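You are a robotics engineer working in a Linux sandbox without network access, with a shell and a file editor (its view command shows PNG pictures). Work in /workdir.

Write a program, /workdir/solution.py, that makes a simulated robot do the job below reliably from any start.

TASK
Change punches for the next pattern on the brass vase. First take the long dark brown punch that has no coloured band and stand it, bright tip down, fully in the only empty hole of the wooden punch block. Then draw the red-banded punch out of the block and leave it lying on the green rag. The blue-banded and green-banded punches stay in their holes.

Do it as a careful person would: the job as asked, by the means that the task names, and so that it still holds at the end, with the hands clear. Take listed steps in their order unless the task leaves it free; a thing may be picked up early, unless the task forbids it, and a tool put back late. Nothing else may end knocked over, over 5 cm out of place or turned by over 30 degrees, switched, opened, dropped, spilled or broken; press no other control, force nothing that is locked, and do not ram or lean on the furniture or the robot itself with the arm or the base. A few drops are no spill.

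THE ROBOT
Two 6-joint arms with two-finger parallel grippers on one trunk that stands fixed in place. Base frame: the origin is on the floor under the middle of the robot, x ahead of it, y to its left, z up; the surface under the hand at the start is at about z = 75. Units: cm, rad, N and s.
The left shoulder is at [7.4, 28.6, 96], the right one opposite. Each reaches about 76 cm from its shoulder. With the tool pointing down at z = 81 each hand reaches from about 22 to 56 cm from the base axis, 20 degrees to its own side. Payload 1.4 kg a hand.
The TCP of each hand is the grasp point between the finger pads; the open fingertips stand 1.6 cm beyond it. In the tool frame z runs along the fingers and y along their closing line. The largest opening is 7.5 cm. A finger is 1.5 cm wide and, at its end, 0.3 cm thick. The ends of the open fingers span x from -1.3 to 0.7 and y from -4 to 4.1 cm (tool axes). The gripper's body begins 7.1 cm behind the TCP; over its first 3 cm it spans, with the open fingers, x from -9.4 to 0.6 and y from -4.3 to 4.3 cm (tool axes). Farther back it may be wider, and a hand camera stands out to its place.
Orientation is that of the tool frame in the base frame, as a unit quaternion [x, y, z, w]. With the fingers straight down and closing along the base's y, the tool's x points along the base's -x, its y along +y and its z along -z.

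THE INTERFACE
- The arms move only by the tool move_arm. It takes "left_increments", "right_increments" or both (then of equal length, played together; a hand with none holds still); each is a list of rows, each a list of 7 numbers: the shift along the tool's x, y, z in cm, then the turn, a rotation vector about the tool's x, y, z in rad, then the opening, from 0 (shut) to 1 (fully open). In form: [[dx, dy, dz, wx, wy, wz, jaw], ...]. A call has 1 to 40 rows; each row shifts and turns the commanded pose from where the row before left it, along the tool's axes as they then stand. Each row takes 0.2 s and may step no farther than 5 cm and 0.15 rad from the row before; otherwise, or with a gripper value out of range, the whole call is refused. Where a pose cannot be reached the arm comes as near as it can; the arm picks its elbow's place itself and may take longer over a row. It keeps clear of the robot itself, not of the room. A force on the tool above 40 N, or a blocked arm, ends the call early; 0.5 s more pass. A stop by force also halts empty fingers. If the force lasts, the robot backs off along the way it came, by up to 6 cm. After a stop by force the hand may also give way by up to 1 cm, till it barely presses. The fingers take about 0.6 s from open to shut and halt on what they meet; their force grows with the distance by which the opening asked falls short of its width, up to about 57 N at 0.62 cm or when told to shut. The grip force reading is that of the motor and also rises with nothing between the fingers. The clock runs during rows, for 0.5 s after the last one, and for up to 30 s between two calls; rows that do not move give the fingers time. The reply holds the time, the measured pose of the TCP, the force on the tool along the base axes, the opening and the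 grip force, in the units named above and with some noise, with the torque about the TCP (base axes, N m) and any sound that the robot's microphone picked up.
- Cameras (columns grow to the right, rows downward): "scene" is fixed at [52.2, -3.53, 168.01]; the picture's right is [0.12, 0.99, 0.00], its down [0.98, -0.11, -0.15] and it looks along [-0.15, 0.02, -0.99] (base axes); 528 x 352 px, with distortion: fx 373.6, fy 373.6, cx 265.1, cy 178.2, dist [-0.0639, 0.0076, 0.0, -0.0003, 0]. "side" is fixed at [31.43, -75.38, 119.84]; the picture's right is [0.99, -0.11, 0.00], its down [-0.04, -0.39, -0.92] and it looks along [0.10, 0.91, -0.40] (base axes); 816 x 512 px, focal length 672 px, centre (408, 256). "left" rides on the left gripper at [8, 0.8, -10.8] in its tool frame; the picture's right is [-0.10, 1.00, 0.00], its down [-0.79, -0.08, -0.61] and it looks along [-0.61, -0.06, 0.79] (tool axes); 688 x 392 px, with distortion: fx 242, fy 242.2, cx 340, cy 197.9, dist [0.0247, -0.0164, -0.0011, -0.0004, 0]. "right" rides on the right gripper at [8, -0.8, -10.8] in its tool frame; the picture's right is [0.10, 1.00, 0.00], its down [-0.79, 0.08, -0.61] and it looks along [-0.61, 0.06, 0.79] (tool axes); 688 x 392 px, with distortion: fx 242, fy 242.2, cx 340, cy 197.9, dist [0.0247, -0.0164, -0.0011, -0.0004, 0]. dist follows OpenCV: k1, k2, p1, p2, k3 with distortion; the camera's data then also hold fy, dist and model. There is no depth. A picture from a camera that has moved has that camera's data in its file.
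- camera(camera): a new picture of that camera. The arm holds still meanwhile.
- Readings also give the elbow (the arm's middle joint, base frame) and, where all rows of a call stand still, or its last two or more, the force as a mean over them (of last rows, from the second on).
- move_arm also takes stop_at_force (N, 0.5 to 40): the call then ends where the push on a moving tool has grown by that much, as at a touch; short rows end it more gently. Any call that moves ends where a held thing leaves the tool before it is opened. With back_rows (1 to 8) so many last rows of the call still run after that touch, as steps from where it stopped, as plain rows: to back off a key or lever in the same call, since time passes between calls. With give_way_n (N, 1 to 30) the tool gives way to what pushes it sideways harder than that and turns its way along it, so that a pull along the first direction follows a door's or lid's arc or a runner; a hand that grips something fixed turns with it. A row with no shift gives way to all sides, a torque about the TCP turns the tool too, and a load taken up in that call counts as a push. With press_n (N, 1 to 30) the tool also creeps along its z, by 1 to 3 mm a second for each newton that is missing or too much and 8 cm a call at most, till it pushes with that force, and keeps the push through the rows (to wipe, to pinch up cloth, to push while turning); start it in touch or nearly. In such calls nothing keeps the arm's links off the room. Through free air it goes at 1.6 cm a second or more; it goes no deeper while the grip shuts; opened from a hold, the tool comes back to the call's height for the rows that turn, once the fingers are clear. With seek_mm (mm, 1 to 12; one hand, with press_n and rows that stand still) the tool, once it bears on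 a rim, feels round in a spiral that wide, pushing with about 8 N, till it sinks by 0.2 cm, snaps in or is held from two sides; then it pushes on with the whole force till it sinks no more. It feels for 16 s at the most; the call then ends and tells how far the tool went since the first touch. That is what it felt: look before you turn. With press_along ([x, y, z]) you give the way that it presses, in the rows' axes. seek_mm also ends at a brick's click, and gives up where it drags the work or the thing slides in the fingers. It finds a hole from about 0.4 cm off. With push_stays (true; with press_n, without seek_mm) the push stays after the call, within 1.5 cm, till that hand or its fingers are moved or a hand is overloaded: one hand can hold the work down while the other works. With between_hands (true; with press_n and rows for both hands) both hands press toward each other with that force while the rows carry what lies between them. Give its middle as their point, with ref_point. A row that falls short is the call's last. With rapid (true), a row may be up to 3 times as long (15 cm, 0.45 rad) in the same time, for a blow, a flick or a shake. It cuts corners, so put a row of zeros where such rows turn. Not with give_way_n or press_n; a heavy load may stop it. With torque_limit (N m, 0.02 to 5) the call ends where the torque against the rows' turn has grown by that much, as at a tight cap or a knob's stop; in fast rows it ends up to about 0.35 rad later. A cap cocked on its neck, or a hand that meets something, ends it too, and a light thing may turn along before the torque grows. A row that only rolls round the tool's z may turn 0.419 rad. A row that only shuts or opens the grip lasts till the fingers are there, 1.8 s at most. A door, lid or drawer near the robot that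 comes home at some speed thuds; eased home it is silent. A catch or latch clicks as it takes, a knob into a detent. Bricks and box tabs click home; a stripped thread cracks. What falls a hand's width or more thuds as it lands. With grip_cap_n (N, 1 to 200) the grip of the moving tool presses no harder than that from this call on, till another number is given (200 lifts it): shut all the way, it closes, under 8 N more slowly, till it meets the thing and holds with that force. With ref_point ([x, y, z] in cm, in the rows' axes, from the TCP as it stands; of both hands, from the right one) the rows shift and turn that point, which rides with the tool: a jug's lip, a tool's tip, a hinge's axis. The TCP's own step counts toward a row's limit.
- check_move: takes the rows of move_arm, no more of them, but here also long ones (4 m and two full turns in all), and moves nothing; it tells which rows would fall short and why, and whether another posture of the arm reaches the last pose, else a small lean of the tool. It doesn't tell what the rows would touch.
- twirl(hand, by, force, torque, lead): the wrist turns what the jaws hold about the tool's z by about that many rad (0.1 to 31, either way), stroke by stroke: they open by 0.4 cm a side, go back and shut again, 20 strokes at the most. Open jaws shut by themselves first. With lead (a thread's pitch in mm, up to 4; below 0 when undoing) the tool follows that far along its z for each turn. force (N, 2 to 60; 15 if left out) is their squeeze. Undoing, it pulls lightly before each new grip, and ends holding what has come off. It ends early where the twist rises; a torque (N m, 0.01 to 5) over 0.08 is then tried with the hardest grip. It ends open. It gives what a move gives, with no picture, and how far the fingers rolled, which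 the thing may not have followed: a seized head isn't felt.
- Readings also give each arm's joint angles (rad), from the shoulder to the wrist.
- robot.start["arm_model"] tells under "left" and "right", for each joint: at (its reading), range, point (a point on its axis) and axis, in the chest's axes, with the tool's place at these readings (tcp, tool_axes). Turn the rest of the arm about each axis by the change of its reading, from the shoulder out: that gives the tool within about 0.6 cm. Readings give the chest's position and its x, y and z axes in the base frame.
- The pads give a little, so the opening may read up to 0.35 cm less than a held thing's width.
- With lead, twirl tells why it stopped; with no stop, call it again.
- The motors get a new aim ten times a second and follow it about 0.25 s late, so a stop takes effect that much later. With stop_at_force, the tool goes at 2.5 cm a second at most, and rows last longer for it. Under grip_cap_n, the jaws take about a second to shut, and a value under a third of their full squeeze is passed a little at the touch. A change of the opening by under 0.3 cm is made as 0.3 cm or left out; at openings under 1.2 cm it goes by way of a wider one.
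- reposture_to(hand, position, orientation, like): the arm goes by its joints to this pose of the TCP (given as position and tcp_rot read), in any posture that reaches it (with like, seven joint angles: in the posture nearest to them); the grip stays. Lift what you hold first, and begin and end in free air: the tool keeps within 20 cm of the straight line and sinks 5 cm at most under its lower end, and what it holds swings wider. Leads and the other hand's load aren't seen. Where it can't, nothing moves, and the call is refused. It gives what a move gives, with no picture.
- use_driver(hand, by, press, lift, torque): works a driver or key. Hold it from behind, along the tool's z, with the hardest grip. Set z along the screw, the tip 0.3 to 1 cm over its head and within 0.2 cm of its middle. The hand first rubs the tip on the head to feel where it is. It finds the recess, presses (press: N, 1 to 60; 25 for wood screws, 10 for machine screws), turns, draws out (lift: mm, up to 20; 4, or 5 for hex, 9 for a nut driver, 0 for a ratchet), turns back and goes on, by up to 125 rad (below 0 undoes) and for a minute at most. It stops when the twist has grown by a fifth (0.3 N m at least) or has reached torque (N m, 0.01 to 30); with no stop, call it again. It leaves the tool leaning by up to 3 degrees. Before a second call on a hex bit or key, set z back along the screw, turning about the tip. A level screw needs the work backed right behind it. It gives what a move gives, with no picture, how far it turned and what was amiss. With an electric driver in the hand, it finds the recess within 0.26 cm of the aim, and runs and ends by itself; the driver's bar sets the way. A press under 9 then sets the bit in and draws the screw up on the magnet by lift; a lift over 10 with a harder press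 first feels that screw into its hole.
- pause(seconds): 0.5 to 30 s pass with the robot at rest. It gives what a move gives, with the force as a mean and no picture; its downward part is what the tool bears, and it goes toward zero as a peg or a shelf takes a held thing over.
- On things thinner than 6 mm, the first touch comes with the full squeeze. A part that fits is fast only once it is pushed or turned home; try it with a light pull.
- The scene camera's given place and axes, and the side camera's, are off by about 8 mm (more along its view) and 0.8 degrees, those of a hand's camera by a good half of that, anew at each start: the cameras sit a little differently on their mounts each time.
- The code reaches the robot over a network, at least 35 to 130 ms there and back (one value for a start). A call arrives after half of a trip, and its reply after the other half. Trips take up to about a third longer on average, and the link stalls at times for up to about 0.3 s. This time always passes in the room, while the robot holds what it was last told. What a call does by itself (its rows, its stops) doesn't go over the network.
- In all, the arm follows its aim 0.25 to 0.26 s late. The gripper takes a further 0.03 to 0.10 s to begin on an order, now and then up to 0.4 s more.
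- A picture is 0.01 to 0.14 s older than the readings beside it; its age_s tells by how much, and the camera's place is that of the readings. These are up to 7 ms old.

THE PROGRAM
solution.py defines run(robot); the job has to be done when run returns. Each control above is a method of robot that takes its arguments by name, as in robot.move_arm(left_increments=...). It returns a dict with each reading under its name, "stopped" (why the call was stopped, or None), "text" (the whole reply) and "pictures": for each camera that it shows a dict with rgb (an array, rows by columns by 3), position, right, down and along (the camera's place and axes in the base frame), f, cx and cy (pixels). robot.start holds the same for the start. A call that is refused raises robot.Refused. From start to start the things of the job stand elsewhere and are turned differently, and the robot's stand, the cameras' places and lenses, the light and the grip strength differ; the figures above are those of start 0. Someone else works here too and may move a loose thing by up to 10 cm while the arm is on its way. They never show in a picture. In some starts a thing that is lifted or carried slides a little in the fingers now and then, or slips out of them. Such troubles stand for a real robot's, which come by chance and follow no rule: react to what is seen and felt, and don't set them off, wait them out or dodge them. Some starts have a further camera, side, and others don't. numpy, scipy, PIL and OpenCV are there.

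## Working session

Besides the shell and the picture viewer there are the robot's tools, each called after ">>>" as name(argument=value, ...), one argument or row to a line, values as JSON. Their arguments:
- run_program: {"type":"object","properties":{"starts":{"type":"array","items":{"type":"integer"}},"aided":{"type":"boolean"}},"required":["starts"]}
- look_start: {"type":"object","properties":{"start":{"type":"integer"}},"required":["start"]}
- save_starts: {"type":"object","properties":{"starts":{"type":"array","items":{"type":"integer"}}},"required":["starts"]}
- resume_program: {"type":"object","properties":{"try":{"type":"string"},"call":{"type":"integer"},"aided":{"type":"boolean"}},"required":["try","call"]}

Start 0 reads:
t: 0.0
left_position: [26.72, 6.06, 97.65]
left_tcp_rot: [0.002, 1.0, -0.004, 0.005]
left_force: [0.5, 0.3, 0.1]
left_ft_torque: [0.0, 0.03, 0.03]
left_grip_width: 7.5
left_grasp_force: 0.0
left_joint angles: [0.763, 0.276, 0.0, 1.522, 1.332, 1.573, 0.759]
left_elbow: [12.7, 23.59, 121.39]
right_position: [29.34, -15.6, 99.85]
right_tcp_rot: [-0.002, 1.0, 0.004, -0.002]
right_force: [0.0, -0.3, -0.3]
right_ft_torque: [0.02, 0.01, -0.03]
right_grip_width: 7.5
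right_grasp_force: 0.0
right_joint angles: [0.475, 0.155, 0.0, 1.585, 1.401, 1.562, 0.471]
right_elbow: [11.41, -27.2, 122.11]
chest position: [-0.01, -0.02, 96.01]
chest axes: [[1.0, -0.0002, 0.0], [0.0002, 1.0, 0.0], [0.0, 0.0, 1.0]]
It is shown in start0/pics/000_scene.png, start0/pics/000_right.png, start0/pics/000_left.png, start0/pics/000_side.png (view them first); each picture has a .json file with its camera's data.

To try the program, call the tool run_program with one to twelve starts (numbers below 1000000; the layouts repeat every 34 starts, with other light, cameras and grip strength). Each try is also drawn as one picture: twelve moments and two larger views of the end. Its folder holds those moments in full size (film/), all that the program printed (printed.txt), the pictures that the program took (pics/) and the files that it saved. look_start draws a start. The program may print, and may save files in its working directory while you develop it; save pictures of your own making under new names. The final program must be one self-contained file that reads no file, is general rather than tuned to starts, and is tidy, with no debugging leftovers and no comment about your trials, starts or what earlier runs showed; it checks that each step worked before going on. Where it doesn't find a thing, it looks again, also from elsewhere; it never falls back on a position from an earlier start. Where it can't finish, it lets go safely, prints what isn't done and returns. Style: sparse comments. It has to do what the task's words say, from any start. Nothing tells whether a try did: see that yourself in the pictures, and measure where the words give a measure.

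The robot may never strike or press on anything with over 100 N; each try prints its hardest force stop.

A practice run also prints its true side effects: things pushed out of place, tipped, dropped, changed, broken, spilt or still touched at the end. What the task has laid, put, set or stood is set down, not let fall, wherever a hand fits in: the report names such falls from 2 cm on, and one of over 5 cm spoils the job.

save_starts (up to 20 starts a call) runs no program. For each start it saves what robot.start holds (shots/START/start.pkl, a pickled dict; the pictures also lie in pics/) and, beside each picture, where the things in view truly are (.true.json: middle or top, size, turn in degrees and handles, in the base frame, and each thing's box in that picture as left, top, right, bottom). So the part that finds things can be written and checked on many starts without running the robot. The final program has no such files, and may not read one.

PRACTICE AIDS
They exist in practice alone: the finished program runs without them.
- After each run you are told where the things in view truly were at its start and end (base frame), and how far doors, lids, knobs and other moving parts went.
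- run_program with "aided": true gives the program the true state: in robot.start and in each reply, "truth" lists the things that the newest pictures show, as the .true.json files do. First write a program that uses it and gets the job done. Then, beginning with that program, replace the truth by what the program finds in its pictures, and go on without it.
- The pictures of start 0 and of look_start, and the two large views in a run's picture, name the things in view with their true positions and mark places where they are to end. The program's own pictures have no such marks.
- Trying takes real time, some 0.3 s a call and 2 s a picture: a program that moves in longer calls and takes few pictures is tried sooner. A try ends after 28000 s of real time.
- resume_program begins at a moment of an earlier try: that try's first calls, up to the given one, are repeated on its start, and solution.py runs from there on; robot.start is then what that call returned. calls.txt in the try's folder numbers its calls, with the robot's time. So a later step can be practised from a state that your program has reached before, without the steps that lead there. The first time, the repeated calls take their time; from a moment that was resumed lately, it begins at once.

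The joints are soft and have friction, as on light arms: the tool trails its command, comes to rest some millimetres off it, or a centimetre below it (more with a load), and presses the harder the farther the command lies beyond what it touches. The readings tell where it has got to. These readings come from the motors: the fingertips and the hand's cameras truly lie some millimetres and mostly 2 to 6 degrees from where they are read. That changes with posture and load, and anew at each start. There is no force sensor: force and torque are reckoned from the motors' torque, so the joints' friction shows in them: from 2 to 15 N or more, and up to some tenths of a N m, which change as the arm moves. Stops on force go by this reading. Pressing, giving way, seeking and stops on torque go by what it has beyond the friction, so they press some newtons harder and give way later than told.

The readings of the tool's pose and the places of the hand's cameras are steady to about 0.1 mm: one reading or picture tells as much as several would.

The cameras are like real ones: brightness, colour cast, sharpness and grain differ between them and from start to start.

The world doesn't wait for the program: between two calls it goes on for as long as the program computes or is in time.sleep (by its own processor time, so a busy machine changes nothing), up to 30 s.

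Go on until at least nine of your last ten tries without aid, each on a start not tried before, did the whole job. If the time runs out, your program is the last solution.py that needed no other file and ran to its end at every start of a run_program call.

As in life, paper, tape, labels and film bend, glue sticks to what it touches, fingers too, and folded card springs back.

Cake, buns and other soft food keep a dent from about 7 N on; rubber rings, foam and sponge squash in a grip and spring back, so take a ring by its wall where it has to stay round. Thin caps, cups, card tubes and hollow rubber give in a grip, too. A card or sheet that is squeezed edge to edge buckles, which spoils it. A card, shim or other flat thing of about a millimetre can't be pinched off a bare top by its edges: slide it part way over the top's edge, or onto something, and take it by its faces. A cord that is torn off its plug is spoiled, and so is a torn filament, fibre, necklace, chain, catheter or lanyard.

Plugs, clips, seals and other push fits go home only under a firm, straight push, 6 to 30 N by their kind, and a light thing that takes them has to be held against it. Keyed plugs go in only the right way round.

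```bash
cd /workdir; ls -laR . | head -50; nproc; free -g; python3 -V; pip list 2>/dev/null; cat start0/pics/*.json
```

```text
.:
total 16
drwxr-xr-x  4 agent agent 4096 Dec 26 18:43 .
drwxr-xr-x 22 root  root  4096 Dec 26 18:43 ..
drwxr-xr-x  2 agent agent 4096 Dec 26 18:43 pics
drwxr-xr-x  3 agent agent 4096 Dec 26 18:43 start0

./pics:
total 8
drwxr-xr-x 2 agent agent 4096 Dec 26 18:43 .
drwxr-xr-x 4 agent agent 4096 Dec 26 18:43 ..

./start0:
total 12
drwxr-xr-x 3 agent agent 4096 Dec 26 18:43 .
drwxr-xr-x 4 agent agent 4096 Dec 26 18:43 ..
drwxr-xr-x 2 agent agent 4096 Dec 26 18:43 pics

./start0/pics:
total 1636
drwxr-xr-x 2 agent agent   4096 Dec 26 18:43 .
drwxr-xr-x 3 agent agent   4096 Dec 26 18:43 ..
-rw-r--r-- 1 agent agent    275 Jan  1  1970 000_left.json
-rw-r--r-- 1 agent agent 374627 Jan  1  1970 000_left.png
-rw-r--r-- 1 agent agent    277 Jan  1  1970 000_right.json
-rw-r--r-- 1 agent agent 334996 Jan  1  1970 000_right.png
-rw-r--r-- 1 agent agent    266 Jan  1  1970 000_scene.json
-rw-r--r-- 1 agent agent 287998 Jan  1  1970 000_scene.png
-rw-r--r-- 1 agent agent    195 Jan  1  1970 000_side.json
-rw-r--r-- 1 agent agent 646943 Jan  1  1970 000_side.png
2
               total        used        free      shared  buff/cache   available
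Mem:               3           0           3           0           0           3
Swap:              0           0           0
Python 3.13.15
{"position": [18.71, 6.81, 108.37], "right": [0.1013, 0.9949, -0.0052], "down": [0.7808, -0.0763, 0.62], "along": [0.6164, -0.0668, -0.7845], "f": 242.0, "cx": 340.0, "cy": 197.9, "fy": 242.2, "dist": [0.0247, -0.0164, -0.0011, -0.0004, 0], "model": "radial", "age_s": 0.097}{"position": [21.39, -16.49, 110.68], "right": [-0.1006, 0.9949, 0.0082], "down": [0.7894, 0.0748, 0.6094], "along": [0.6056, 0.0678, -0.7929], "f": 242.0, "cx": 340.0, "cy": 197.9, "fy": 242.2, "dist": [0.0247, -0.0164, -0.0011, -0.0004, 0], "model": "radial", "age_s": 0.099}{"position": [52.2, -3.53, 168.01], "right": [0.116, 0.9932, 0.0], "down": [0.9823, -0.1147, -0.148], "along": [-0.147, 0.0172, -0.989], "f": 373.6, "cx": 265.1, "cy": 178.2, "fy": 373.6, "dist": [-0.0639, 0.0076, 0.0, -0.0003, 0], "model": "radial", "age_s": 0.079}{"position": [31.43, -75.38, 119.84], "right": [0.994, -0.1095, 0.0], "down": [-0.0433, -0.3929, -0.9186], "along": [0.1006, 0.913, -0.3953], "f": 672.1, "cx": 408.0, "cy": 256.0, "age_s": 0.085}
```

View /workdir/start0/pics/000_scene.png

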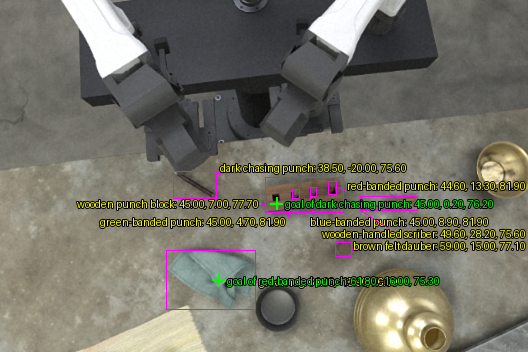

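View /workdir/start0/pics/000_right.png

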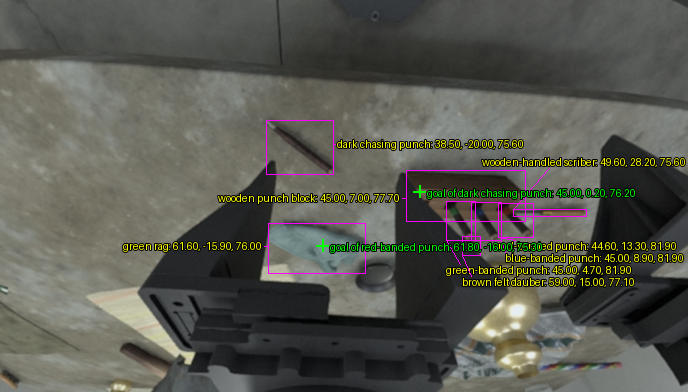

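View /workdir/start0/pics/000_left.png

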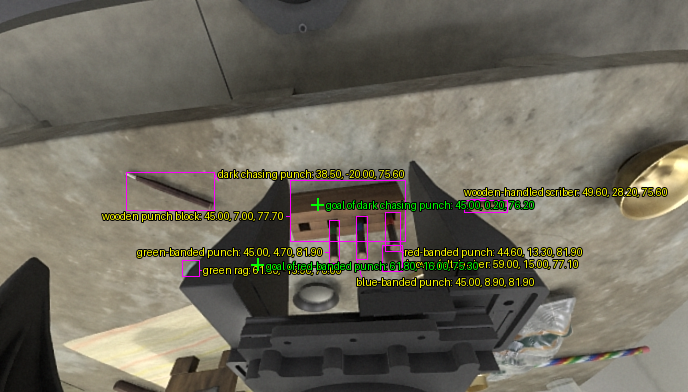

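View /workdir/start0/pics/000_side.png

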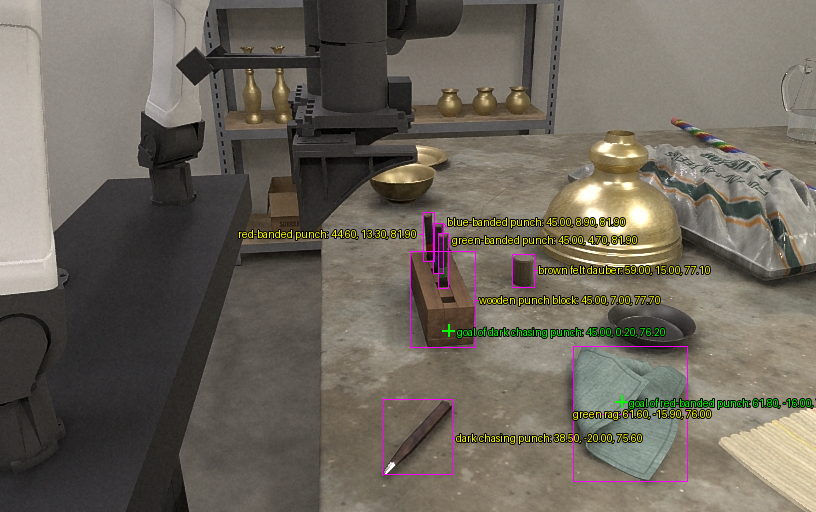

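>>> save_starts(
  starts=[0,1,2,3,4,5,6,7,8,9,10,11,12,13,14,15,16,17,18,19],
)

```text
shots/0: start.pkl, pics/000_scene.true.json, pics/000_right.true.json, pics/000_left.true.json, pics/000_side.true.json
shots/1: start.pkl, pics/000_scene.true.json, pics/000_right.true.json, pics/000_left.true.json, pics/000_side.true.json
shots/2: start.pkl, pics/000_scene.true.json, pics/000_right.true.json, pics/000_left.true.json, pics/000_side.true.json
shots/3: start.pkl, pics/000_scene.true.json, pics/000_right.true.json, pics/000_left.true.json, pics/000_side.true.json
shots/4: start.pkl, pics/000_scene.true.json, pics/000_right.true.json, pics/000_left.true.json, pics/000_side.true.json
shots/5: start.pkl, pics/000_scene.true.json, pics/000_right.true.json, pics/000_left.true.json, pics/000_side.true.json
shots/6: start.pkl, pics/000_scene.true.json, pics/000_right.true.json, pics/000_left.true.json, pics/000_side.true.json
shots/7: start.pkl, pics/000_scene.true.json, pics/000_right.true.json, pics/000_left.true.json, pics/000_side.true.json
shots/8: start.pkl, pics/000_scene.true.json, pics/000_right.true.json, pics/000_left.true.json, pics/000_side.true.json
shots/9: start.pkl, pics/000_scene.true.json, pics/000_right.true.json, pics/000_left.true.json, pics/000_side.true.json
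shots/10: start.pkl, pics/000_scene.true.json, pics/000_right.true.json, pics/000_left.true.json, pics/000_side.true.json
shots/11: start.pkl, pics/000_scene.true.json, pics/000_right.true.json, pics/000_left.true.json, pics/000_side.true.json
shots/12: start.pkl, pics/000_scene.true.json, pics/000_right.true.json, pics/000_left.true.json, pics/000_side.true.json
shots/13: start.pkl, pics/000_scene.true.json, pics/000_right.true.json, pics/000_left.true.json, pics/000_side.true.json
shots/14: start.pkl, pics/000_scene.true.json, pics/000_right.true.json, pics/000_left.true.json, pics/000_side.true.json
shots/15: start.pkl, pics/000_scene.true.json, pics/000_right.true.json, pics/000_left.true.json, pics/000_side.true.json
shots/16: start.pkl, pics/000_scene.true.json, pics/000_right.true.json, pics/000_left.true.json, pics/000_side.true.json
shots/17: start.pkl, pics/000_scene.true.json, pics/000_right.true.json, pics/000_left.true.json, pics/000_side.true.json
shots/18: start.pkl, pics/000_scene.true.json, pics/000_right.true.json, pics/000_left.true.json, pics/000_side.true.json
shots/19: start.pkl, pics/000_scene.true.json, pics/000_right.true.json, pics/000_left.true.json, pics/000_side.true.json
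```

```bash
cd /workdir; ls shots/0 shots/0/pics; cat shots/0/pics/000_scene.true.json; echo; python3 -c "
import pickle
d=pickle.load(open('shots/0/start.pkl','rb'))
for k,v in d.items():
    if k=='pictures':
        for c,p in v.items(): print(c,{a:(b.shape if hasattr(b,'shape') else b) for a,b in p.items()})
    else: print(k,v)
"; python3 -c "import numpy,scipy,cv2,PIL;print(numpy.__version__,scipy.__version__,cv2.__version__,PIL.__version__)"; python3 -c "import matplotlib"; python3 -c "import sklearn"; python3 -c "import torch"
```

```text
shots/0:
pics
start.pkl

shots/0/pics:
000_left.json
000_left.png
000_left.true.json
000_right.json
000_right.png
000_right.true.json
000_scene.json
000_scene.png
000_scene.true.json
000_side.json
000_side.png
000_side.true.json
{"time_s": 0.0, "things": [{"name": "dark chasing punch", "centre": [38.5, -20.0, 75.6], "size": [12.5, 1.3, 1.3], "yaw": -128.0, "tilt": 0, "foot_top_z": [74.9, 76.3], "box": [173, 171, 216, 198]}, {"name": "fourth punch block hole", "top": [45.0, 0.2, 76.2], "size": [1.7, 1.7], "yaw": -90.0}, {"name": "red-banded punch", "centre": [44.6, 13.3, 81.9], "size": [11.5, 1.2, 1.2], "yaw": 45.0, "tilt": 95, "foot_top_z": [76.1, 87.7], "box": [328, 181, 336, 194]}, {"name": "green rag", "centre": [61.6, -15.9, 76.0], "corners": [[70.2, -13.6, 75.9], [61.0, -6.9, 75.8], [54.8, -23.8, 75.9], [59.0, -28.7, 75.4]], "top_z": 78.5, "own_corners": [[67.9, -8.8, 75.2], [70.2, -13.6, 75.9], [59.0, -28.7, 75.4], [64.6, -16.1, 77.3]], "lies_open": 0.52, "box": [166, 250, 255, 309]}, {"name": "blue-banded punch", "centre": [45.0, 8.9, 81.9], "size": [11.5, 1.2, 1.2], "yaw": 88.0, "tilt": 94, "foot_top_z": [76.2, 87.7], "box": [310, 187, 316, 196]}, {"name": "green-banded punch", "centre": [45.0, 4.7, 81.9], "size": [11.5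, 1.2, 1.2], "yaw": 147.0, "tilt": 90, "foot_top_z": [76.2, 87.7], "box": [292, 189, 299, 198]}, {"name": "wooden punch block", "centre": [45.0, 7.0, 77.7], "size": [18.0, 6.0, 5.5], "yaw": -90.0, "tilt": 0, "foot_top_z": [75.0, 80.5], "box": [265, 177, 343, 212]}, {"name": "brown felt dauber", "centre": [59.0, 15.0, 77.1], "size": [3.2, 3.2, 4.2], "yaw": -90.0, "tilt": 0, "foot_top_z": [75.0, 79.2], "box": [335, 242, 351, 256]}, {"name": "wooden-handled scriber", "centre": [49.6, 28.2, 75.6], "size": [14.5, 1.6, 1.6], "yaw": -87.0, "tilt": 17, "foot_top_z": [74.3, 76.9], "box": [360, 196, 417, 210]}]}
stopped None
text t: 0.0
left_position: [26.72, 6.06, 97.65]
left_tcp_rot: [0.002, 1.0, -0.004, 0.005]
left_force: [0.5, 0.3, 0.1]
left_ft_torque: [0.0, 0.03, 0.03]
left_grip_width: 7.5
left_grasp_force: 0.0
left_joint angles: [0.763, 0.276, 0.0, 1.522, 1.332, 1.573, 0.759]
left_elbow: [12.7, 23.59, 121.39]
right_position: [29.34, -15.6, 99.85]
right_tcp_rot: [-0.002, 1.0, 0.004, -0.002]
right_force: [0.0, -0.3, -0.3]
right_ft_torque: [0.02, 0.01, -0.03]
right_grip_width: 7.5
right_grasp_force: 0.0
right_joint angles: [0.475, 0.155, 0.0, 1.585, 1.401, 1.562, 0.471]
right_elbow: [11.41, -27.2, 122.11]
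chest position: [-0.01, -0.02, 96.01]
chest axes: [[1.0, -0.0002, 0.0], [0.0002, 1.0, 0.0], [0.0, 0.0, 1.0]]
t 0.0
left_position [26.72, 6.06, 97.65]
left_tcp_rot [0.002, 1.0, -0.004, 0.005]
left_force [0.5, 0.3, 0.1]
left_ft_torque [0.0, 0.03, 0.03]
left_grip_width 7.5
left_grasp_force 0.0
left_joint angles [0.763, 0.276, 0.0, 1.522, 1.332, 1.573, 0.759]
left_elbow [12.7, 23.59, 121.39]
right_position [29.34, -15.6, 99.85]
right_tcp_rot [-0.002, 1.0, 0.004, -0.002]
right_force [0.0, -0.3, -0.3]
right_ft_torque [0.02, 0.01, -0.03]
right_grip_width 7.5
right_grasp_force 0.0
right_joint angles [0.475, 0.155, 0.0, 1.585, 1.401, 1.562, 0.471]
right_elbow [11.41, -27.2, 122.11]
chest position [-0.01, -0.02, 96.01]
chest axes [[1.0, -0.0002, 0.0], [0.0002, 1.0, 0.0], [0.0, 0.0, 1.0]]
scene {'position': (3,), 'right': (3,), 'down': (3,), 'along': (3,), 'f': 373.6, 'cx': 265.1, 'cy': 178.2, 'fy': 373.6, 'dist': (5,), 'model': 'radial', 'age_s': 0.079, 'rgb': (352, 528, 3)}
right {'position': (3,), 'right': (3,), 'down': (3,), 'along': (3,), 'f': 242.0, 'cx': 340.0, 'cy': 197.9, 'fy': 242.2, 'dist': (5,), 'model': 'radial', 'age_s': 0.099, 'rgb': (392, 688, 3)}
left {'position': (3,), 'right': (3,), 'down': (3,), 'along': (3,), 'f': 242.0, 'cx': 340.0, 'cy': 197.9, 'fy': 242.2, 'dist': (5,), 'model': 'radial', 'age_s': 0.097, 'rgb': (392, 688, 3)}
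side {'position': (3,), 'right': (3,), 'down': (3,), 'along': (3,), 'f': 672.1, 'cx': 408.0, 'cy': 256.0, 'age_s': 0.085, 'rgb': (512, 816, 3)}
arm_model {'left': {'at': [0.76219, 0.27646, 0.0, 1.52193, 1.33169, 1.57289, 0.75957], 'range': [[-2.58309, 3.01942], [-1.53589, 2.05949], [0.0, 0.0], [0.03491, 3.05433], [-1.53589, 1.53589], [0.03491, 3.10669], [-2.05949, 2.05949]], 'point': [[6.0, 30.0, -4.09], [7.44, 28.62, 0.0], [7.44, 28.62, 0.0], [12.66, 23.64, 25.4], [30.9, 6.23, 25.72], [33.82, 3.44, 18.36], [31.0, 6.15, 14.79]], 'axis': [[0.0, 0.0, -1.0], [0.6905, 0.7234, 0.0], [0.0, 0.0, 0.0], [0.6905, 0.7234, 0.0], [0.6905, 0.7234, 0.0], [0.7233, -0.6904, 0.0116], [-0.0098, 0.0065, 0.9999]], 'slides': [False, False, False, False, False, False, False], 'tcp': [26.73, 6.07, 1.64], 'tool_axes': [[-1.0, 0.0025, -0.0098], [0.0025, 1.0, -0.0065], [0.0098, -0.0065, -0.9999]]}, 'right': {'at': [0.47508, 0.15621, 0.0, 1.58406, 1.40132, 1.56242, 0.47072], 'range': [[-2.58309, 3.01942], [-1.53589, 2.05949], [0.0, 0.0], [0.03491, 3.05433], [-1.53589, 1.53589], [0.03491, 3.10669], [-2.05949, 2.05949]], 'point': [[6.0, -30.0, -4.09], [7.78, -29.08, 0.0], [7.78, -29.08, 0.0], [11.43, -27.2, 26.08], [33.8, -15.69, 27.86], [37.32, -13.89, 20.46], [33.79, -15.67, 16.93]], 'axis': [[0.0, 0.0, 1.0], [-0.4574, 0.8892, 0.0], [0.0, 0.0, 0.0], [-0.4574, 0.8892, 0.0], [-0.4574, 0.8892, 0.0], [-0.8892, -0.4574, 0.0001], [-0.0039, 0.0075, -1.0]], 'slides': [False, False, False, False, False, False, False], 'tcp': [29.34, -15.59, 3.85], 'tool_axes': [[-1.0, -0.0044, 0.0039], [-0.0044, 1.0, 0.0075], [-0.0039, 0.0075, -1.0]]}}
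2.3.5 1.16.1 4.12.0 12.3.0Traceback (most recent call last):
  File "<string>", line 1, in <module>
    import matplotlib
ModuleNotFoundError: No module named 'matplotlib'
Traceback (most recent call last):
  File "<string>", line 1, in <module>
    import sklearn
ModuleNotFoundError: No module named 'sklearn'
Traceback (most recent call last):
  File "<string>", line 1, in <module>
    import torch
ModuleNotFoundError: No module named 'torch'
```

```bash
cd /workdir; cat > dump.py <<'E'
import json,sys,pickle,glob
import numpy as np
for s in map(int,sys.argv[1:]):
    th={}
    for f in glob.glob(f'shots/{s}/pics/*.true.json'):
        for t in json.load(open(f))['things']: th.setdefault(t['name'],t)
    d=pickle.load(open(f'shots/{s}/start.pkl','rb'))
    print('==',s,list(d['pictures']),d['left_position'],d['right_position'],d['chest position'],np.round(d['pictures']['scene']['position'],0),d['pictures']['scene']['rgb'].shape,d['pictures']['scene']['f'],d['pictures']['left']['rgb'].shape,d['pictures']['left']['f'])
    for n,t in sorted(th.items()):
        print('   ',n,t.get('centre',t.get('top')),t.get('size'),t.get('yaw'),t.get('tilt'),t.get('foot_top_z',t.get('top_z')))
E
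python3 dump.py $(seq 0 19)
python3 - <<'E'
from PIL import Image
import glob
for k in range(2):
    W=Image.new('RGB',(3*640,4*420))
    for i in range(10):
        im=Image.open(f'/workdir/shots/{k*10+i}/pics/000_scene.png'); 
        s=min(640/im.width,420/im.height)
        W.paste(im.resize((int(im.width*s),int(im.height*s))),((i%3)*640,(i//3)*420))
    W.save(f'/workdir/m{k}.png')
E
```

```text
== 0 ['scene', 'right', 'left', 'side'] [26.72, 6.06, 97.65] [29.34, -15.6, 99.85] [-0.01, -0.02, 96.01] [ 52.  -4. 168.] (352, 528, 3) 373.6 (392, 688, 3) 242.0
    blue-banded punch [45.0, 8.9, 81.9] [11.5, 1.2, 1.2] 88.0 94 [76.2, 87.7]
    brown felt dauber [59.0, 15.0, 77.1] [3.2, 3.2, 4.2] -90.0 0 [75.0, 79.2]
    dark chasing punch [38.5, -20.0, 75.6] [12.5, 1.3, 1.3] -128.0 0 [74.9, 76.3]
    fourth punch block hole [45.0, 0.2, 76.2] [1.7, 1.7] -90.0 None None
    green rag [61.6, -15.9, 76.0] None None None 78.5
    green-banded punch [45.0, 4.7, 81.9] [11.5, 1.2, 1.2] 147.0 90 [76.2, 87.7]
    red-banded punch [44.6, 13.3, 81.9] [11.5, 1.2, 1.2] 45.0 95 [76.1, 87.7]
    wooden punch block [45.0, 7.0, 77.7] [18.0, 6.0, 5.5] -90.0 0 [75.0, 80.5]
    wooden-handled scriber [49.6, 28.2, 75.6] [14.5, 1.6, 1.6] -87.0 17 [74.3, 76.9]
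== 1 ['scene', 'right', 'left', 'side'] [25.4, 9.41, 101.57] [29.48, -15.59, 97.53] [0.0, -0.02, 96.0] [ 35.   7. 171.] (352, 528, 3) 392.0 (392, 688, 3) 242.0
    blue-banded punch [40.0, 8.9, 81.9] [11.5, 1.2, 1.2] 88.0 94 [76.2, 87.7]
    brown felt dauber [54.0, 15.0, 77.1] [3.2, 3.2, 4.2] -90.0 0 [75.0, 79.2]
    dark chasing punch [33.2, -13.0, 75.6] [12.5, 1.3, 1.3] -27.0 0 [74.9, 76.3]
    dark steel dish [66.2, -2.4, 76.1] [10.8, 10.5, 2.3] -90.0 0 [75.0, 77.3]
    fourth punch block hole [40.0, 0.2, 76.2] [1.7, 1.7] -90.0 None None
    green rag [56.6, -15.9, 76.0] None None None 78.5
    green-banded punch [40.0, 4.7, 81.9] [11.5, 1.2, 1.2] 147.0 90 [76.2, 87.7]
    red-banded punch [39.6, 13.3, 81.9] [11.5, 1.2, 1.2] 45.0 95 [76.1, 87.7]
    wooden punch block [40.0, 7.0, 77.7] [18.0, 6.0, 5.5] -90.0 0 [75.0, 80.5]
    wooden-handled scriber [44.6, 28.2, 75.6] [14.5, 1.6, 1.6] -87.0 17 [74.3, 76.9]
== 2 ['scene', 'right', 'left', 'side'] [26.22, 8.14, 99.71] [29.58, -15.4, 97.54] [0.0, 0.01, 96.01] [ 35.  19. 165.] (352, 528, 3) 444.8 (392, 688, 3) 242.0
    blue-banded punch [45.0, 8.9, 81.9] [11.5, 1.2, 1.2] 88.0 94 [76.2, 87.7]
    brown felt dauber [59.0, 15.0, 77.1] [3.2, 3.2, 4.2] -90.0 0 [75.0, 79.2]
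    dark chasing punch [46.1, -12.8, 75.6] [12.5, 1.3, 1.3] 78.0 0 [74.9, 76.3]
    fourth punch block hole [45.0, 0.2, 76.2] [1.7, 1.7] -90.0 None None
    green rag [61.6, -15.9, 76.0] None None None 78.5
    green-banded punch [45.0, 4.7, 81.9] [11.5, 1.2, 1.2] 147.0 90 [76.2, 87.7]
    red-banded punch [44.6, 13.3, 81.9] [11.5, 1.2, 1.2] 45.0 95 [76.1, 87.7]
    wooden punch block [45.0, 7.0, 77.7] [18.0, 6.0, 5.5] -90.0 0 [75.0, 80.5]
    wooden-handled scriber [49.6, 28.2, 75.6] [14.5, 1.6, 1.6] -87.0 17 [74.3, 76.9]
== 3 ['scene', 'right', 'left', 'side'] [31.6, 11.41, 97.61] [32.71, -21.9, 100.05] [-0.0, -0.0, 96.0] [ 53.  12. 167.] (352, 528, 3) 421.8 (392, 688, 3) 242.0
    blue-banded punch [45.0, 8.9, 81.9] [11.5, 1.2, 1.2] 88.0 94 [76.2, 87.7]
    brown felt dauber [59.0, 15.0, 77.1] [3.2, 3.2, 4.2] -90.0 0 [75.0, 79.2]
    dark chasing punch [37.2, -24.4, 75.6] [12.5, 1.3, 1.3] -21.0 0 [74.9, 76.3]
    fourth punch block hole [45.0, 0.2, 76.2] [1.7, 1.7] -90.0 None None
    green rag [61.6, -15.9, 76.0] None None None 78.5
    green-banded punch [45.0, 4.7, 81.9] [11.5, 1.2, 1.2] 147.0 90 [76.2, 87.7]
    red-banded punch [44.6, 13.3, 81.9] [11.5, 1.2, 1.2] 45.0 95 [76.1, 87.7]
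    wooden punch block [45.0, 7.0, 77.7] [18.0, 6.0, 5.5] -90.0 0 [75.0, 80.5]
    wooden-handled scriber [49.6, 28.2, 75.6] [14.5, 1.6, 1.6] -87.0 17 [74.3, 76.9]
== 4 ['scene', 'right', 'left', 'side'] [29.73, 14.98, 102.46] [31.98, -9.67, 97.61] [-0.01, -0.01, 95.98] [ 69.  -8. 166.] (352, 528, 3) 377.4 (392, 688, 3) 242.0
    blue-banded punch [50.0, 13.9, 81.9] [11.5, 1.2, 1.2] 88.0 94 [76.2, 87.7]
    brown felt dauber [64.0, 20.0, 77.1] [3.2, 3.2, 4.2] -90.0 0 [75.0, 79.2]
    dark chasing punch [39.3, -0.9, 75.6] [12.5, 1.3, 1.3] -42.0 0 [74.9, 76.3]
    fourth punch block hole [50.0, 5.2, 76.2] [1.7, 1.7] -90.0 None None
    green rag [66.6, -10.9, 76.0] None None None 78.5
    green-banded punch [50.0, 9.7, 81.9] [11.5, 1.2, 1.2] 147.0 90 [76.2, 87.7]
    red-banded punch [49.6, 18.3, 81.9] [11.5, 1.2, 1.2] 45.0 95 [76.1, 87.7]
    wooden punch block [50.0, 12.0, 77.7] [18.0, 6.0, 5.5] -90.0 0 [75.0, 80.5]
    wooden-handled scriber [54.6, 33.2, 75.6] [14.5, 1.6, 1.6] -87.0 17 [74.3, 76.9]
== 5 ['scene', 'right', 'left', 'side'] [26.36, 6.74, 97.65] [29.7, -15.19, 97.56] [0.0, 0.0, 96.0] [ 52. -39. 197.] (352, 528, 3) 444.8 (392, 688, 3) 242.0
    blue-banded punch [45.0, 8.9, 81.9] [11.5, 1.2, 1.2] 88.0 94 [76.2, 87.7]
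    brown felt dauber [59.0, 15.0, 77.1] [3.2, 3.2, 4.2] -90.0 0 [75.0, 79.2]
    dark chasing punch [43.3, -11.5, 75.6] [12.5, 1.3, 1.3] -113.0 0 [74.9, 76.3]
    fourth punch block hole [45.0, 0.2, 76.2] [1.7, 1.7] -90.0 None None
    green rag [61.6, -15.9, 76.0] None None None 78.5
    green-banded punch [45.0, 4.7, 81.9] [11.5, 1.2, 1.2] 147.0 90 [76.2, 87.7]
    red-banded punch [44.6, 13.3, 81.9] [11.5, 1.2, 1.2] 45.0 95 [76.1, 87.7]
    wooden punch block [45.0, 7.0, 77.7] [18.0, 6.0, 5.5] -90.0 0 [75.0, 80.5]
    wooden-handled scriber [49.6, 28.2, 75.6] [14.5, 1.6, 1.6] -87.0 17 [74.3, 76.9]
== 6 ['scene', 'right', 'left', 'side'] [25.98, 8.85, 99.71] [29.53, -15.57, 97.54] [-0.0, -0.01, 96.01] [ 66. -19. 166.] (352, 528, 3) 417.3 (392, 688, 3) 242.0
    blue-banded punch [50.0, 8.9, 81.9] [11.5, 1.2, 1.2] 88.0 94 [76.2, 87.7]
    brown felt dauber [64.0, 15.0, 77.1] [3.2, 3.2, 4.2] -90.0 0 [75.0, 79.2]
    dark chasing punch [43.1, -11.3, 75.6] [12.5, 1.3, 1.3] 47.0 0 [74.9, 76.3]
    fourth punch block hole [50.0, 0.2, 76.2] [1.7, 1.7] -90.0 None None
    green rag [66.6, -15.9, 76.0] None None None 78.5
    green-banded punch [50.0, 4.7, 81.9] [11.5, 1.2, 1.2] 147.0 90 [76.2, 87.7]
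    red-banded punch [49.6, 13.3, 81.9] [11.5, 1.2, 1.2] 45.0 95 [76.1, 87.7]
    wooden punch block [50.0, 7.0, 77.7] [18.0, 6.0, 5.5] -90.0 0 [75.0, 80.5]
    wooden-handled scriber [54.6, 28.2, 75.6] [14.5, 1.6, 1.6] -87.0 17 [74.3, 76.9]
== 7 ['scene', 'right', 'left', 'side'] [26.35, 6.86, 97.6] [29.81, -25.76, 97.54] [0.01, -0.0, 96.0] [ 46. -11. 169.] (352, 528, 3) 323.3 (392, 688, 3) 242.0
    blue-banded punch [40.0, 3.9, 81.9] [11.5, 1.2, 1.2] 88.0 94 [76.2, 87.7]
    brown felt dauber [54.0, 10.0, 77.1] [3.2, 3.2, 4.2] -90.0 0 [75.0, 79.2]
    dark chasing punch [35.2, -18.2, 75.6] [12.5, 1.3, 1.3] 78.0 0 [74.9, 76.3]
    fourth punch block hole [40.0, -4.8, 76.2] [1.7, 1.7] -90.0 None None
    green rag [56.6, -20.9, 76.0] None None None 78.5
    green-banded punch [40.0, -0.3, 81.9] [11.5, 1.2, 1.2] 147.0 90 [76.2, 87.7]
    red-banded punch [39.6, 8.3, 81.9] [11.5, 1.2, 1.2] 45.0 95 [76.1, 87.7]
    wooden punch block [40.0, 2.0, 77.7] [18.0, 6.0, 5.5] -90.0 0 [75.0, 80.5]
    wooden-handled scriber [44.6, 23.2, 75.6] [14.5, 1.6, 1.6] -87.0 17 [74.3, 76.9]
== 8 ['scene', 'right', 'left', 'side'] [26.01, 8.0, 100.5] [32.82, -21.74, 97.56] [-0.01, 0.01, 96.01] [ 46.   7. 206.] (352, 528, 3) 444.8 (392, 688, 3) 242.0
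    blue-banded punch [45.0, 8.9, 81.9] [11.5, 1.2, 1.2] 88.0 94 [76.2, 87.7]
    brown felt dauber [59.0, 15.0, 77.1] [3.2, 3.2, 4.2] -90.0 0 [75.0, 79.2]
    dark chasing punch [46.0, -25.5, 75.6] [12.5, 1.3, 1.3] 102.0 0 [74.9, 76.3]
    fourth punch block hole [45.0, 0.2, 76.2] [1.7, 1.7] -90.0 None None
    green rag [61.6, -15.9, 76.0] None None None 78.5
    green-banded punch [45.0, 4.7, 81.9] [11.5, 1.2, 1.2] 147.0 90 [76.2, 87.7]
    red-banded punch [44.6, 13.3, 81.9] [11.5, 1.2, 1.2] 45.0 95 [76.1, 87.7]
    wooden punch block [45.0, 7.0, 77.7] [18.0, 6.0, 5.5] -90.0 0 [75.0, 80.5]
    wooden-handled scriber [49.6, 28.2, 75.6] [14.5, 1.6, 1.6] -87.0 17 [74.3, 76.9]
== 9 ['scene', 'right', 'left', 'side'] [31.43, 10.96, 97.66] [30.64, -12.96, 97.59] [-0.0, 0.01, 95.99] [ 64.   0. 202.] (352, 528, 3) 444.8 (392, 688, 3) 242.0
    blue-banded punch [40.0, 8.9, 81.9] [11.5, 1.2, 1.2] 88.0 94 [76.2, 87.7]
    brown felt dauber [54.0, 15.0, 77.1] [3.2, 3.2, 4.2] -90.0 0 [75.0, 79.2]
    dark chasing punch [31.5, -4.7, 75.6] [12.5, 1.3, 1.3] 179.0 0 [74.9, 76.3]
    dark steel dish [66.2, -2.4, 76.1] [10.8, 10.5, 2.3] -90.0 0 [75.0, 77.3]
    fourth punch block hole [40.0, 0.2, 76.2] [1.7, 1.7] -90.0 None None
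    green rag [56.6, -15.9, 76.0] None None None 78.5
    green-banded punch [40.0, 4.7, 81.9] [11.5, 1.2, 1.2] 147.0 90 [76.2, 87.7]
    red-banded punch [39.6, 13.3, 81.9] [11.5, 1.2, 1.2] 45.0 95 [76.1, 87.7]
    wooden punch block [40.0, 7.0, 77.7] [18.0, 6.0, 5.5] -90.0 0 [75.0, 80.5]
    wooden-handled scriber [44.6, 28.2, 75.6] [14.5, 1.6, 1.6] -87.0 17 [74.3, 76.9]
== 10 ['scene', 'right', 'left', 'side'] [31.32, 11.86, 97.6] [29.35, -15.74, 97.61] [0.0, -0.01, 95.99] [ 61. -10. 166.] (352, 528, 3) 384.5 (392, 688, 3) 242.0
    blue-banded punch [45.0, 8.9, 81.9] [11.5, 1.2, 1.2] 88.0 94 [76.2, 87.7]
    brown felt dauber [59.0, 15.0, 77.1] [3.2, 3.2, 4.2] -90.0 0 [75.0, 79.2]
    dark chasing punch [37.7, -22.8, 75.6] [12.5, 1.3, 1.3] -57.0 0 [74.9, 76.3]
    fourth punch block hole [45.0, 0.2, 76.2] [1.7, 1.7] -90.0 None None
    green rag [61.6, -15.9, 76.0] None None None 78.5
    green-banded punch [45.0, 4.7, 81.9] [11.5, 1.2, 1.2] 147.0 90 [76.2, 87.7]
    red-banded punch [44.6, 13.3, 81.9] [11.5, 1.2, 1.2] 45.0 95 [76.1, 87.7]
    wooden punch block [45.0, 7.0, 77.7] [18.0, 6.0, 5.5] -90.0 0 [75.0, 80.5]
    wooden-handled scriber [49.6, 28.2, 75.6] [14.5, 1.6, 1.6] -87.0 17 [74.3, 76.9]
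== 11 ['scene', 'right', 'left', 'side'] [26.44, 6.37, 97.63] [32.73, -21.88, 97.57] [-0.0, 0.0, 96.0] [ 30.  -3. 168.] (352, 528, 3) 332.2 (392, 688, 3) 242.0
    blue-banded punch [45.0, 3.9, 81.9] [11.5, 1.2, 1.2] 88.0 94 [76.2, 87.7]
    brown felt dauber [59.0, 10.0, 77.1] [3.2, 3.2, 4.2] -90.0 0 [75.0, 79.2]
    dark chasing punch [48.9, -22.4, 75.6] [12.5, 1.3, 1.3] 147.0 0 [74.9, 76.3]
    fourth punch block hole [45.0, -4.8, 76.2] [1.7, 1.7] -90.0 None None
    green rag [61.6, -20.9, 76.0] None None None 78.5
    green-banded punch [45.0, -0.3, 81.9] [11.5, 1.2, 1.2] 147.0 90 [76.2, 87.7]
    red-banded punch [44.6, 8.3, 81.9] [11.5, 1.2, 1.2] 45.0 95 [76.1, 87.7]
    wooden punch block [45.0, 2.0, 77.7] [18.0, 6.0, 5.5] -90.0 0 [75.0, 80.5]
    wooden-handled scriber [49.6, 23.2, 75.6] [14.5, 1.6, 1.6] -87.0 17 [74.3, 76.9]
== 12 ['scene', 'right', 'left', 'side'] [30.1, 14.54, 97.61] [30.56, -14.37, 101.18] [0.01, -0.01, 95.98] [ 43.  22. 166.] (352, 528, 3) 444.8 (392, 688, 3) 242.0
    blue-banded punch [45.0, 13.9, 81.9] [11.5, 1.2, 1.2] 88.0 94 [76.2, 87.7]
    brown felt dauber [59.0, 20.0, 77.1] [3.2, 3.2, 4.2] -90.0 0 [75.0, 79.2]
    dark chasing punch [44.0, -7.5, 75.6] [12.5, 1.3, 1.3] 42.0 0 [74.9, 76.3]
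    fourth punch block hole [45.0, 5.2, 76.2] [1.7, 1.7] -90.0 None None
    green rag [61.6, -10.9, 76.0] None None None 78.5
    green-banded punch [45.0, 9.7, 81.9] [11.5, 1.2, 1.2] 147.0 90 [76.2, 87.7]
    red-banded punch [44.6, 18.3, 81.9] [11.5, 1.2, 1.2] 45.0 95 [76.1, 87.7]
    wooden punch block [45.0, 12.0, 77.7] [18.0, 6.0, 5.5] -90.0 0 [75.0, 80.5]
    wooden-handled scriber [49.6, 33.2, 75.6] [14.5, 1.6, 1.6] -87.0 17 [74.3, 76.9]
== 13 ['scene', 'right', 'left', 'side'] [26.25, 7.46, 100.52] [25.28, -47.08, 102.47] [-0.01, -0.0, 96.0] [ 73. -20. 170.] (352, 528, 3) 429.7 (392, 688, 3) 242.0
    blue-banded punch [45.0, 8.9, 81.9] [11.5, 1.2, 1.2] 88.0 94 [76.2, 87.7]
    brown felt dauber [59.0, 15.0, 77.1] [3.2, 3.2, 4.2] -90.0 0 [75.0, 79.2]
    dark chasing punch [50.4, -9.1, 75.6] [12.5, 1.3, 1.3] -62.0 0 [74.9, 76.3]
    fourth punch block hole [45.0, 0.2, 76.2] [1.7, 1.7] -90.0 None None
    green rag [61.6, -15.9, 76.0] None None None 78.5
    green-banded punch [45.0, 4.7, 81.9] [11.5, 1.2, 1.2] 147.0 90 [76.2, 87.7]
    red-banded punch [44.6, 13.3, 81.9] [11.5, 1.2, 1.2] 45.0 95 [76.1, 87.7]
    wooden punch block [45.0, 7.0, 77.7] [18.0, 6.0, 5.5] -90.0 0 [75.0, 80.5]
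    wooden-handled scriber [49.6, 28.2, 75.6] [14.5, 1.6, 1.6] -87.0 17 [74.3, 76.9]
== 14 ['scene', 'right', 'left', 'side'] [31.11, 11.76, 97.6] [25.76, -46.84, 97.45] [0.01, 0.01, 96.0] [ 41.  31. 204.] (352, 528, 3) 444.8 (392, 688, 3) 242.0
    blue-banded punch [50.0, 13.9, 81.9] [11.5, 1.2, 1.2] 88.0 94 [76.2, 87.7]
    brown felt dauber [64.0, 20.0, 77.1] [3.2, 3.2, 4.2] -90.0 0 [75.0, 79.2]
    dark chasing punch [48.1, -18.0, 75.6] [12.5, 1.3, 1.3] 114.0 0 [74.9, 76.3]
    fourth punch block hole [50.0, 5.2, 76.2] [1.7, 1.7] -90.0 None None
    green rag [66.6, -10.9, 76.0] None None None 78.5
    green-banded punch [50.0, 9.7, 81.9] [11.5, 1.2, 1.2] 147.0 90 [76.2, 87.7]
    red-banded punch [49.6, 18.3, 81.9] [11.5, 1.2, 1.2] 45.0 95 [76.1, 87.7]
    wooden punch block [50.0, 12.0, 77.7] [18.0, 6.0, 5.5] -90.0 0 [75.0, 80.5]
    wooden-handled scriber [54.6, 33.2, 75.6] [14.5, 1.6, 1.6] -87.0 17 [74.3, 76.9]
== 15 ['scene', 'right', 'left', 'side'] [29.29, 16.27, 97.58] [29.83, -14.89, 97.59] [0.0, 0.01, 95.99] [ 56.  24. 164.] (352, 528, 3) 444.8 (392, 688, 3) 242.0
    blue-banded punch [50.0, 13.9, 81.9] [11.5, 1.2, 1.2] 88.0 94 [76.2, 87.7]
    brown felt dauber [64.0, 20.0, 77.1] [3.2, 3.2, 4.2] -90.0 0 [75.0, 79.2]
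    dark chasing punch [50.4, -8.6, 75.6] [12.5, 1.3, 1.3] 56.0 0 [74.9, 76.3]
    fourth punch block hole [50.0, 5.2, 76.2] [1.7, 1.7] -90.0 None None
    green rag [66.6, -10.9, 76.0] None None None 78.5
    green-banded punch [50.0, 9.7, 81.9] [11.5, 1.2, 1.2] 147.0 90 [76.2, 87.7]
    red-banded punch [49.6, 18.3, 81.9] [11.5, 1.2, 1.2] 45.0 95 [76.1, 87.7]
    wooden punch block [50.0, 12.0, 77.7] [18.0, 6.0, 5.5] -90.0 0 [75.0, 80.5]
    wooden-handled scriber [54.6, 33.2, 75.6] [14.5, 1.6, 1.6] -87.0 17 [74.3, 76.9]
== 16 ['scene', 'right', 'left', 'side'] [26.69, 6.08, 97.61] [30.4, -13.55, 97.59] [0.0, -0.01, 96.0] [ 52.  20. 166.] (352, 528, 3) 444.8 (392, 688, 3) 242.0
    blue-banded punch [40.0, 8.9, 81.9] [11.5, 1.2, 1.2] 88.0 94 [76.2, 87.7]
    brown felt dauber [54.0, 15.0, 77.1] [3.2, 3.2, 4.2] -90.0 0 [75.0, 79.2]
    dark chasing punch [28.4, -14.9, 75.6] [12.5, 1.3, 1.3] 146.0 0 [74.9, 76.3]
    dark steel dish [66.2, -2.4, 76.1] [10.8, 10.5, 2.3] -90.0 0 [75.0, 77.3]
    fourth punch block hole [40.0, 0.2, 76.2] [1.7, 1.7] -90.0 None None
    green rag [56.6, -15.9, 76.0] None None None 78.5
    green-banded punch [40.0, 4.7, 81.9] [11.5, 1.2, 1.2] 147.0 90 [76.2, 87.7]
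    red-banded punch [39.6, 13.3, 81.9] [11.5, 1.2, 1.2] 45.0 95 [76.1, 87.7]
    wooden punch block [40.0, 7.0, 77.7] [18.0, 6.0, 5.5] -90.0 0 [75.0, 80.5]
    wooden-handled scriber [44.6, 28.2, 75.6] [14.5, 1.6, 1.6] -87.0 17 [74.3, 76.9]
== 17 ['scene', 'right', 'left', 'side'] [30.79, 12.79, 97.61] [29.78, -14.91, 97.53] [-0.0, -0.01, 96.0] [ 56.  -6. 168.] (352, 528, 3) 366.6 (392, 688, 3) 242.0
    blue-banded punch [50.0, 8.9, 81.9] [11.5, 1.2, 1.2] 88.0 94 [76.2, 87.7]
    brown felt dauber [64.0, 15.0, 77.1] [3.2, 3.2, 4.2] -90.0 0 [75.0, 79.2]
    dark chasing punch [50.4, -9.2, 75.6] [12.5, 1.3, 1.3] 8.0 0 [74.9, 76.3]
    fourth punch block hole [50.0, 0.2, 76.2] [1.7, 1.7] -90.0 None None
    green rag [66.6, -15.9, 76.0] None None None 78.5
    green-banded punch [50.0, 4.7, 81.9] [11.5, 1.2, 1.2] 147.0 90 [76.2, 87.7]
    red-banded punch [49.6, 13.3, 81.9] [11.5, 1.2, 1.2] 45.0 95 [76.1, 87.7]
    wooden punch block [50.0, 7.0, 77.7] [18.0, 6.0, 5.5] -90.0 0 [75.0, 80.5]
    wooden-handled scriber [54.6, 28.2, 75.6] [14.5, 1.6, 1.6] -87.0 17 [74.3, 76.9]
== 18 ['scene', 'right', 'left', 'side'] [27.11, 3.94, 97.62] [35.66, -25.84, 97.61] [0.01, 0.01, 95.98] [ 64. -10. 164.] (352, 528, 3) 408.5 (392, 688, 3) 242.0
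    blue-banded punch [40.0, 3.9, 81.9] [11.5, 1.2, 1.2] 88.0 94 [76.2, 87.7]
    brown felt dauber [54.0, 10.0, 77.1] [3.2, 3.2, 4.2] -90.0 0 [75.0, 79.2]
    dark chasing punch [35.8, -21.1, 75.6] [12.5, 1.3, 1.3] 36.0 0 [74.9, 76.3]
    dark steel dish [66.2, -7.4, 76.1] [10.8, 10.5, 2.3] -90.0 0 [75.0, 77.3]
    fourth punch block hole [40.0, -4.8, 76.2] [1.7, 1.7] -90.0 None None
    green rag [56.6, -20.9, 76.0] None None None 78.5
    green-banded punch [40.0, -0.3, 81.9] [11.5, 1.2, 1.2] 147.0 90 [76.2, 87.7]
    red-banded punch [39.6, 8.3, 81.9] [11.5, 1.2, 1.2] 45.0 95 [76.1, 87.7]
    wooden punch block [40.0, 2.0, 77.7] [18.0, 6.0, 5.5] -90.0 0 [75.0, 80.5]
    wooden-handled scriber [44.6, 23.2, 75.6] [14.5, 1.6, 1.6] -87.0 17 [74.3, 76.9]
== 19 ['scene', 'right', 'left', 'side'] [30.73, 12.75, 97.61] [29.29, -16.05, 97.61] [-0.01, 0.01, 95.99] [ 40.  16. 168.] (352, 528, 3) 444.8 (392, 688, 3) 242.0
    blue-banded punch [45.0, 8.9, 81.9] [11.5, 1.2, 1.2] 88.0 94 [76.2, 87.7]
    brown felt dauber [59.0, 15.0, 77.1] [3.2, 3.2, 4.2] -90.0 0 [75.0, 79.2]
    dark chasing punch [42.8, -9.2, 75.6] [12.5, 1.3, 1.3] -4.0 0 [74.9, 76.3]
    fourth punch block hole [45.0, 0.2, 76.2] [1.7, 1.7] -90.0 None None
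    green rag [61.6, -15.9, 76.0] None None None 78.5
    green-banded punch [45.0, 4.7, 81.9] [11.5, 1.2, 1.2] 147.0 90 [76.2, 87.7]
    red-banded punch [44.6, 13.3, 81.9] [11.5, 1.2, 1.2] 45.0 95 [76.1, 87.7]
    wooden punch block [45.0, 7.0, 77.7] [18.0, 6.0, 5.5] -90.0 0 [75.0, 80.5]
    wooden-handled scriber [49.6, 28.2, 75.6] [14.5, 1.6, 1.6] -87.0 17 [74.3, 76.9]
```

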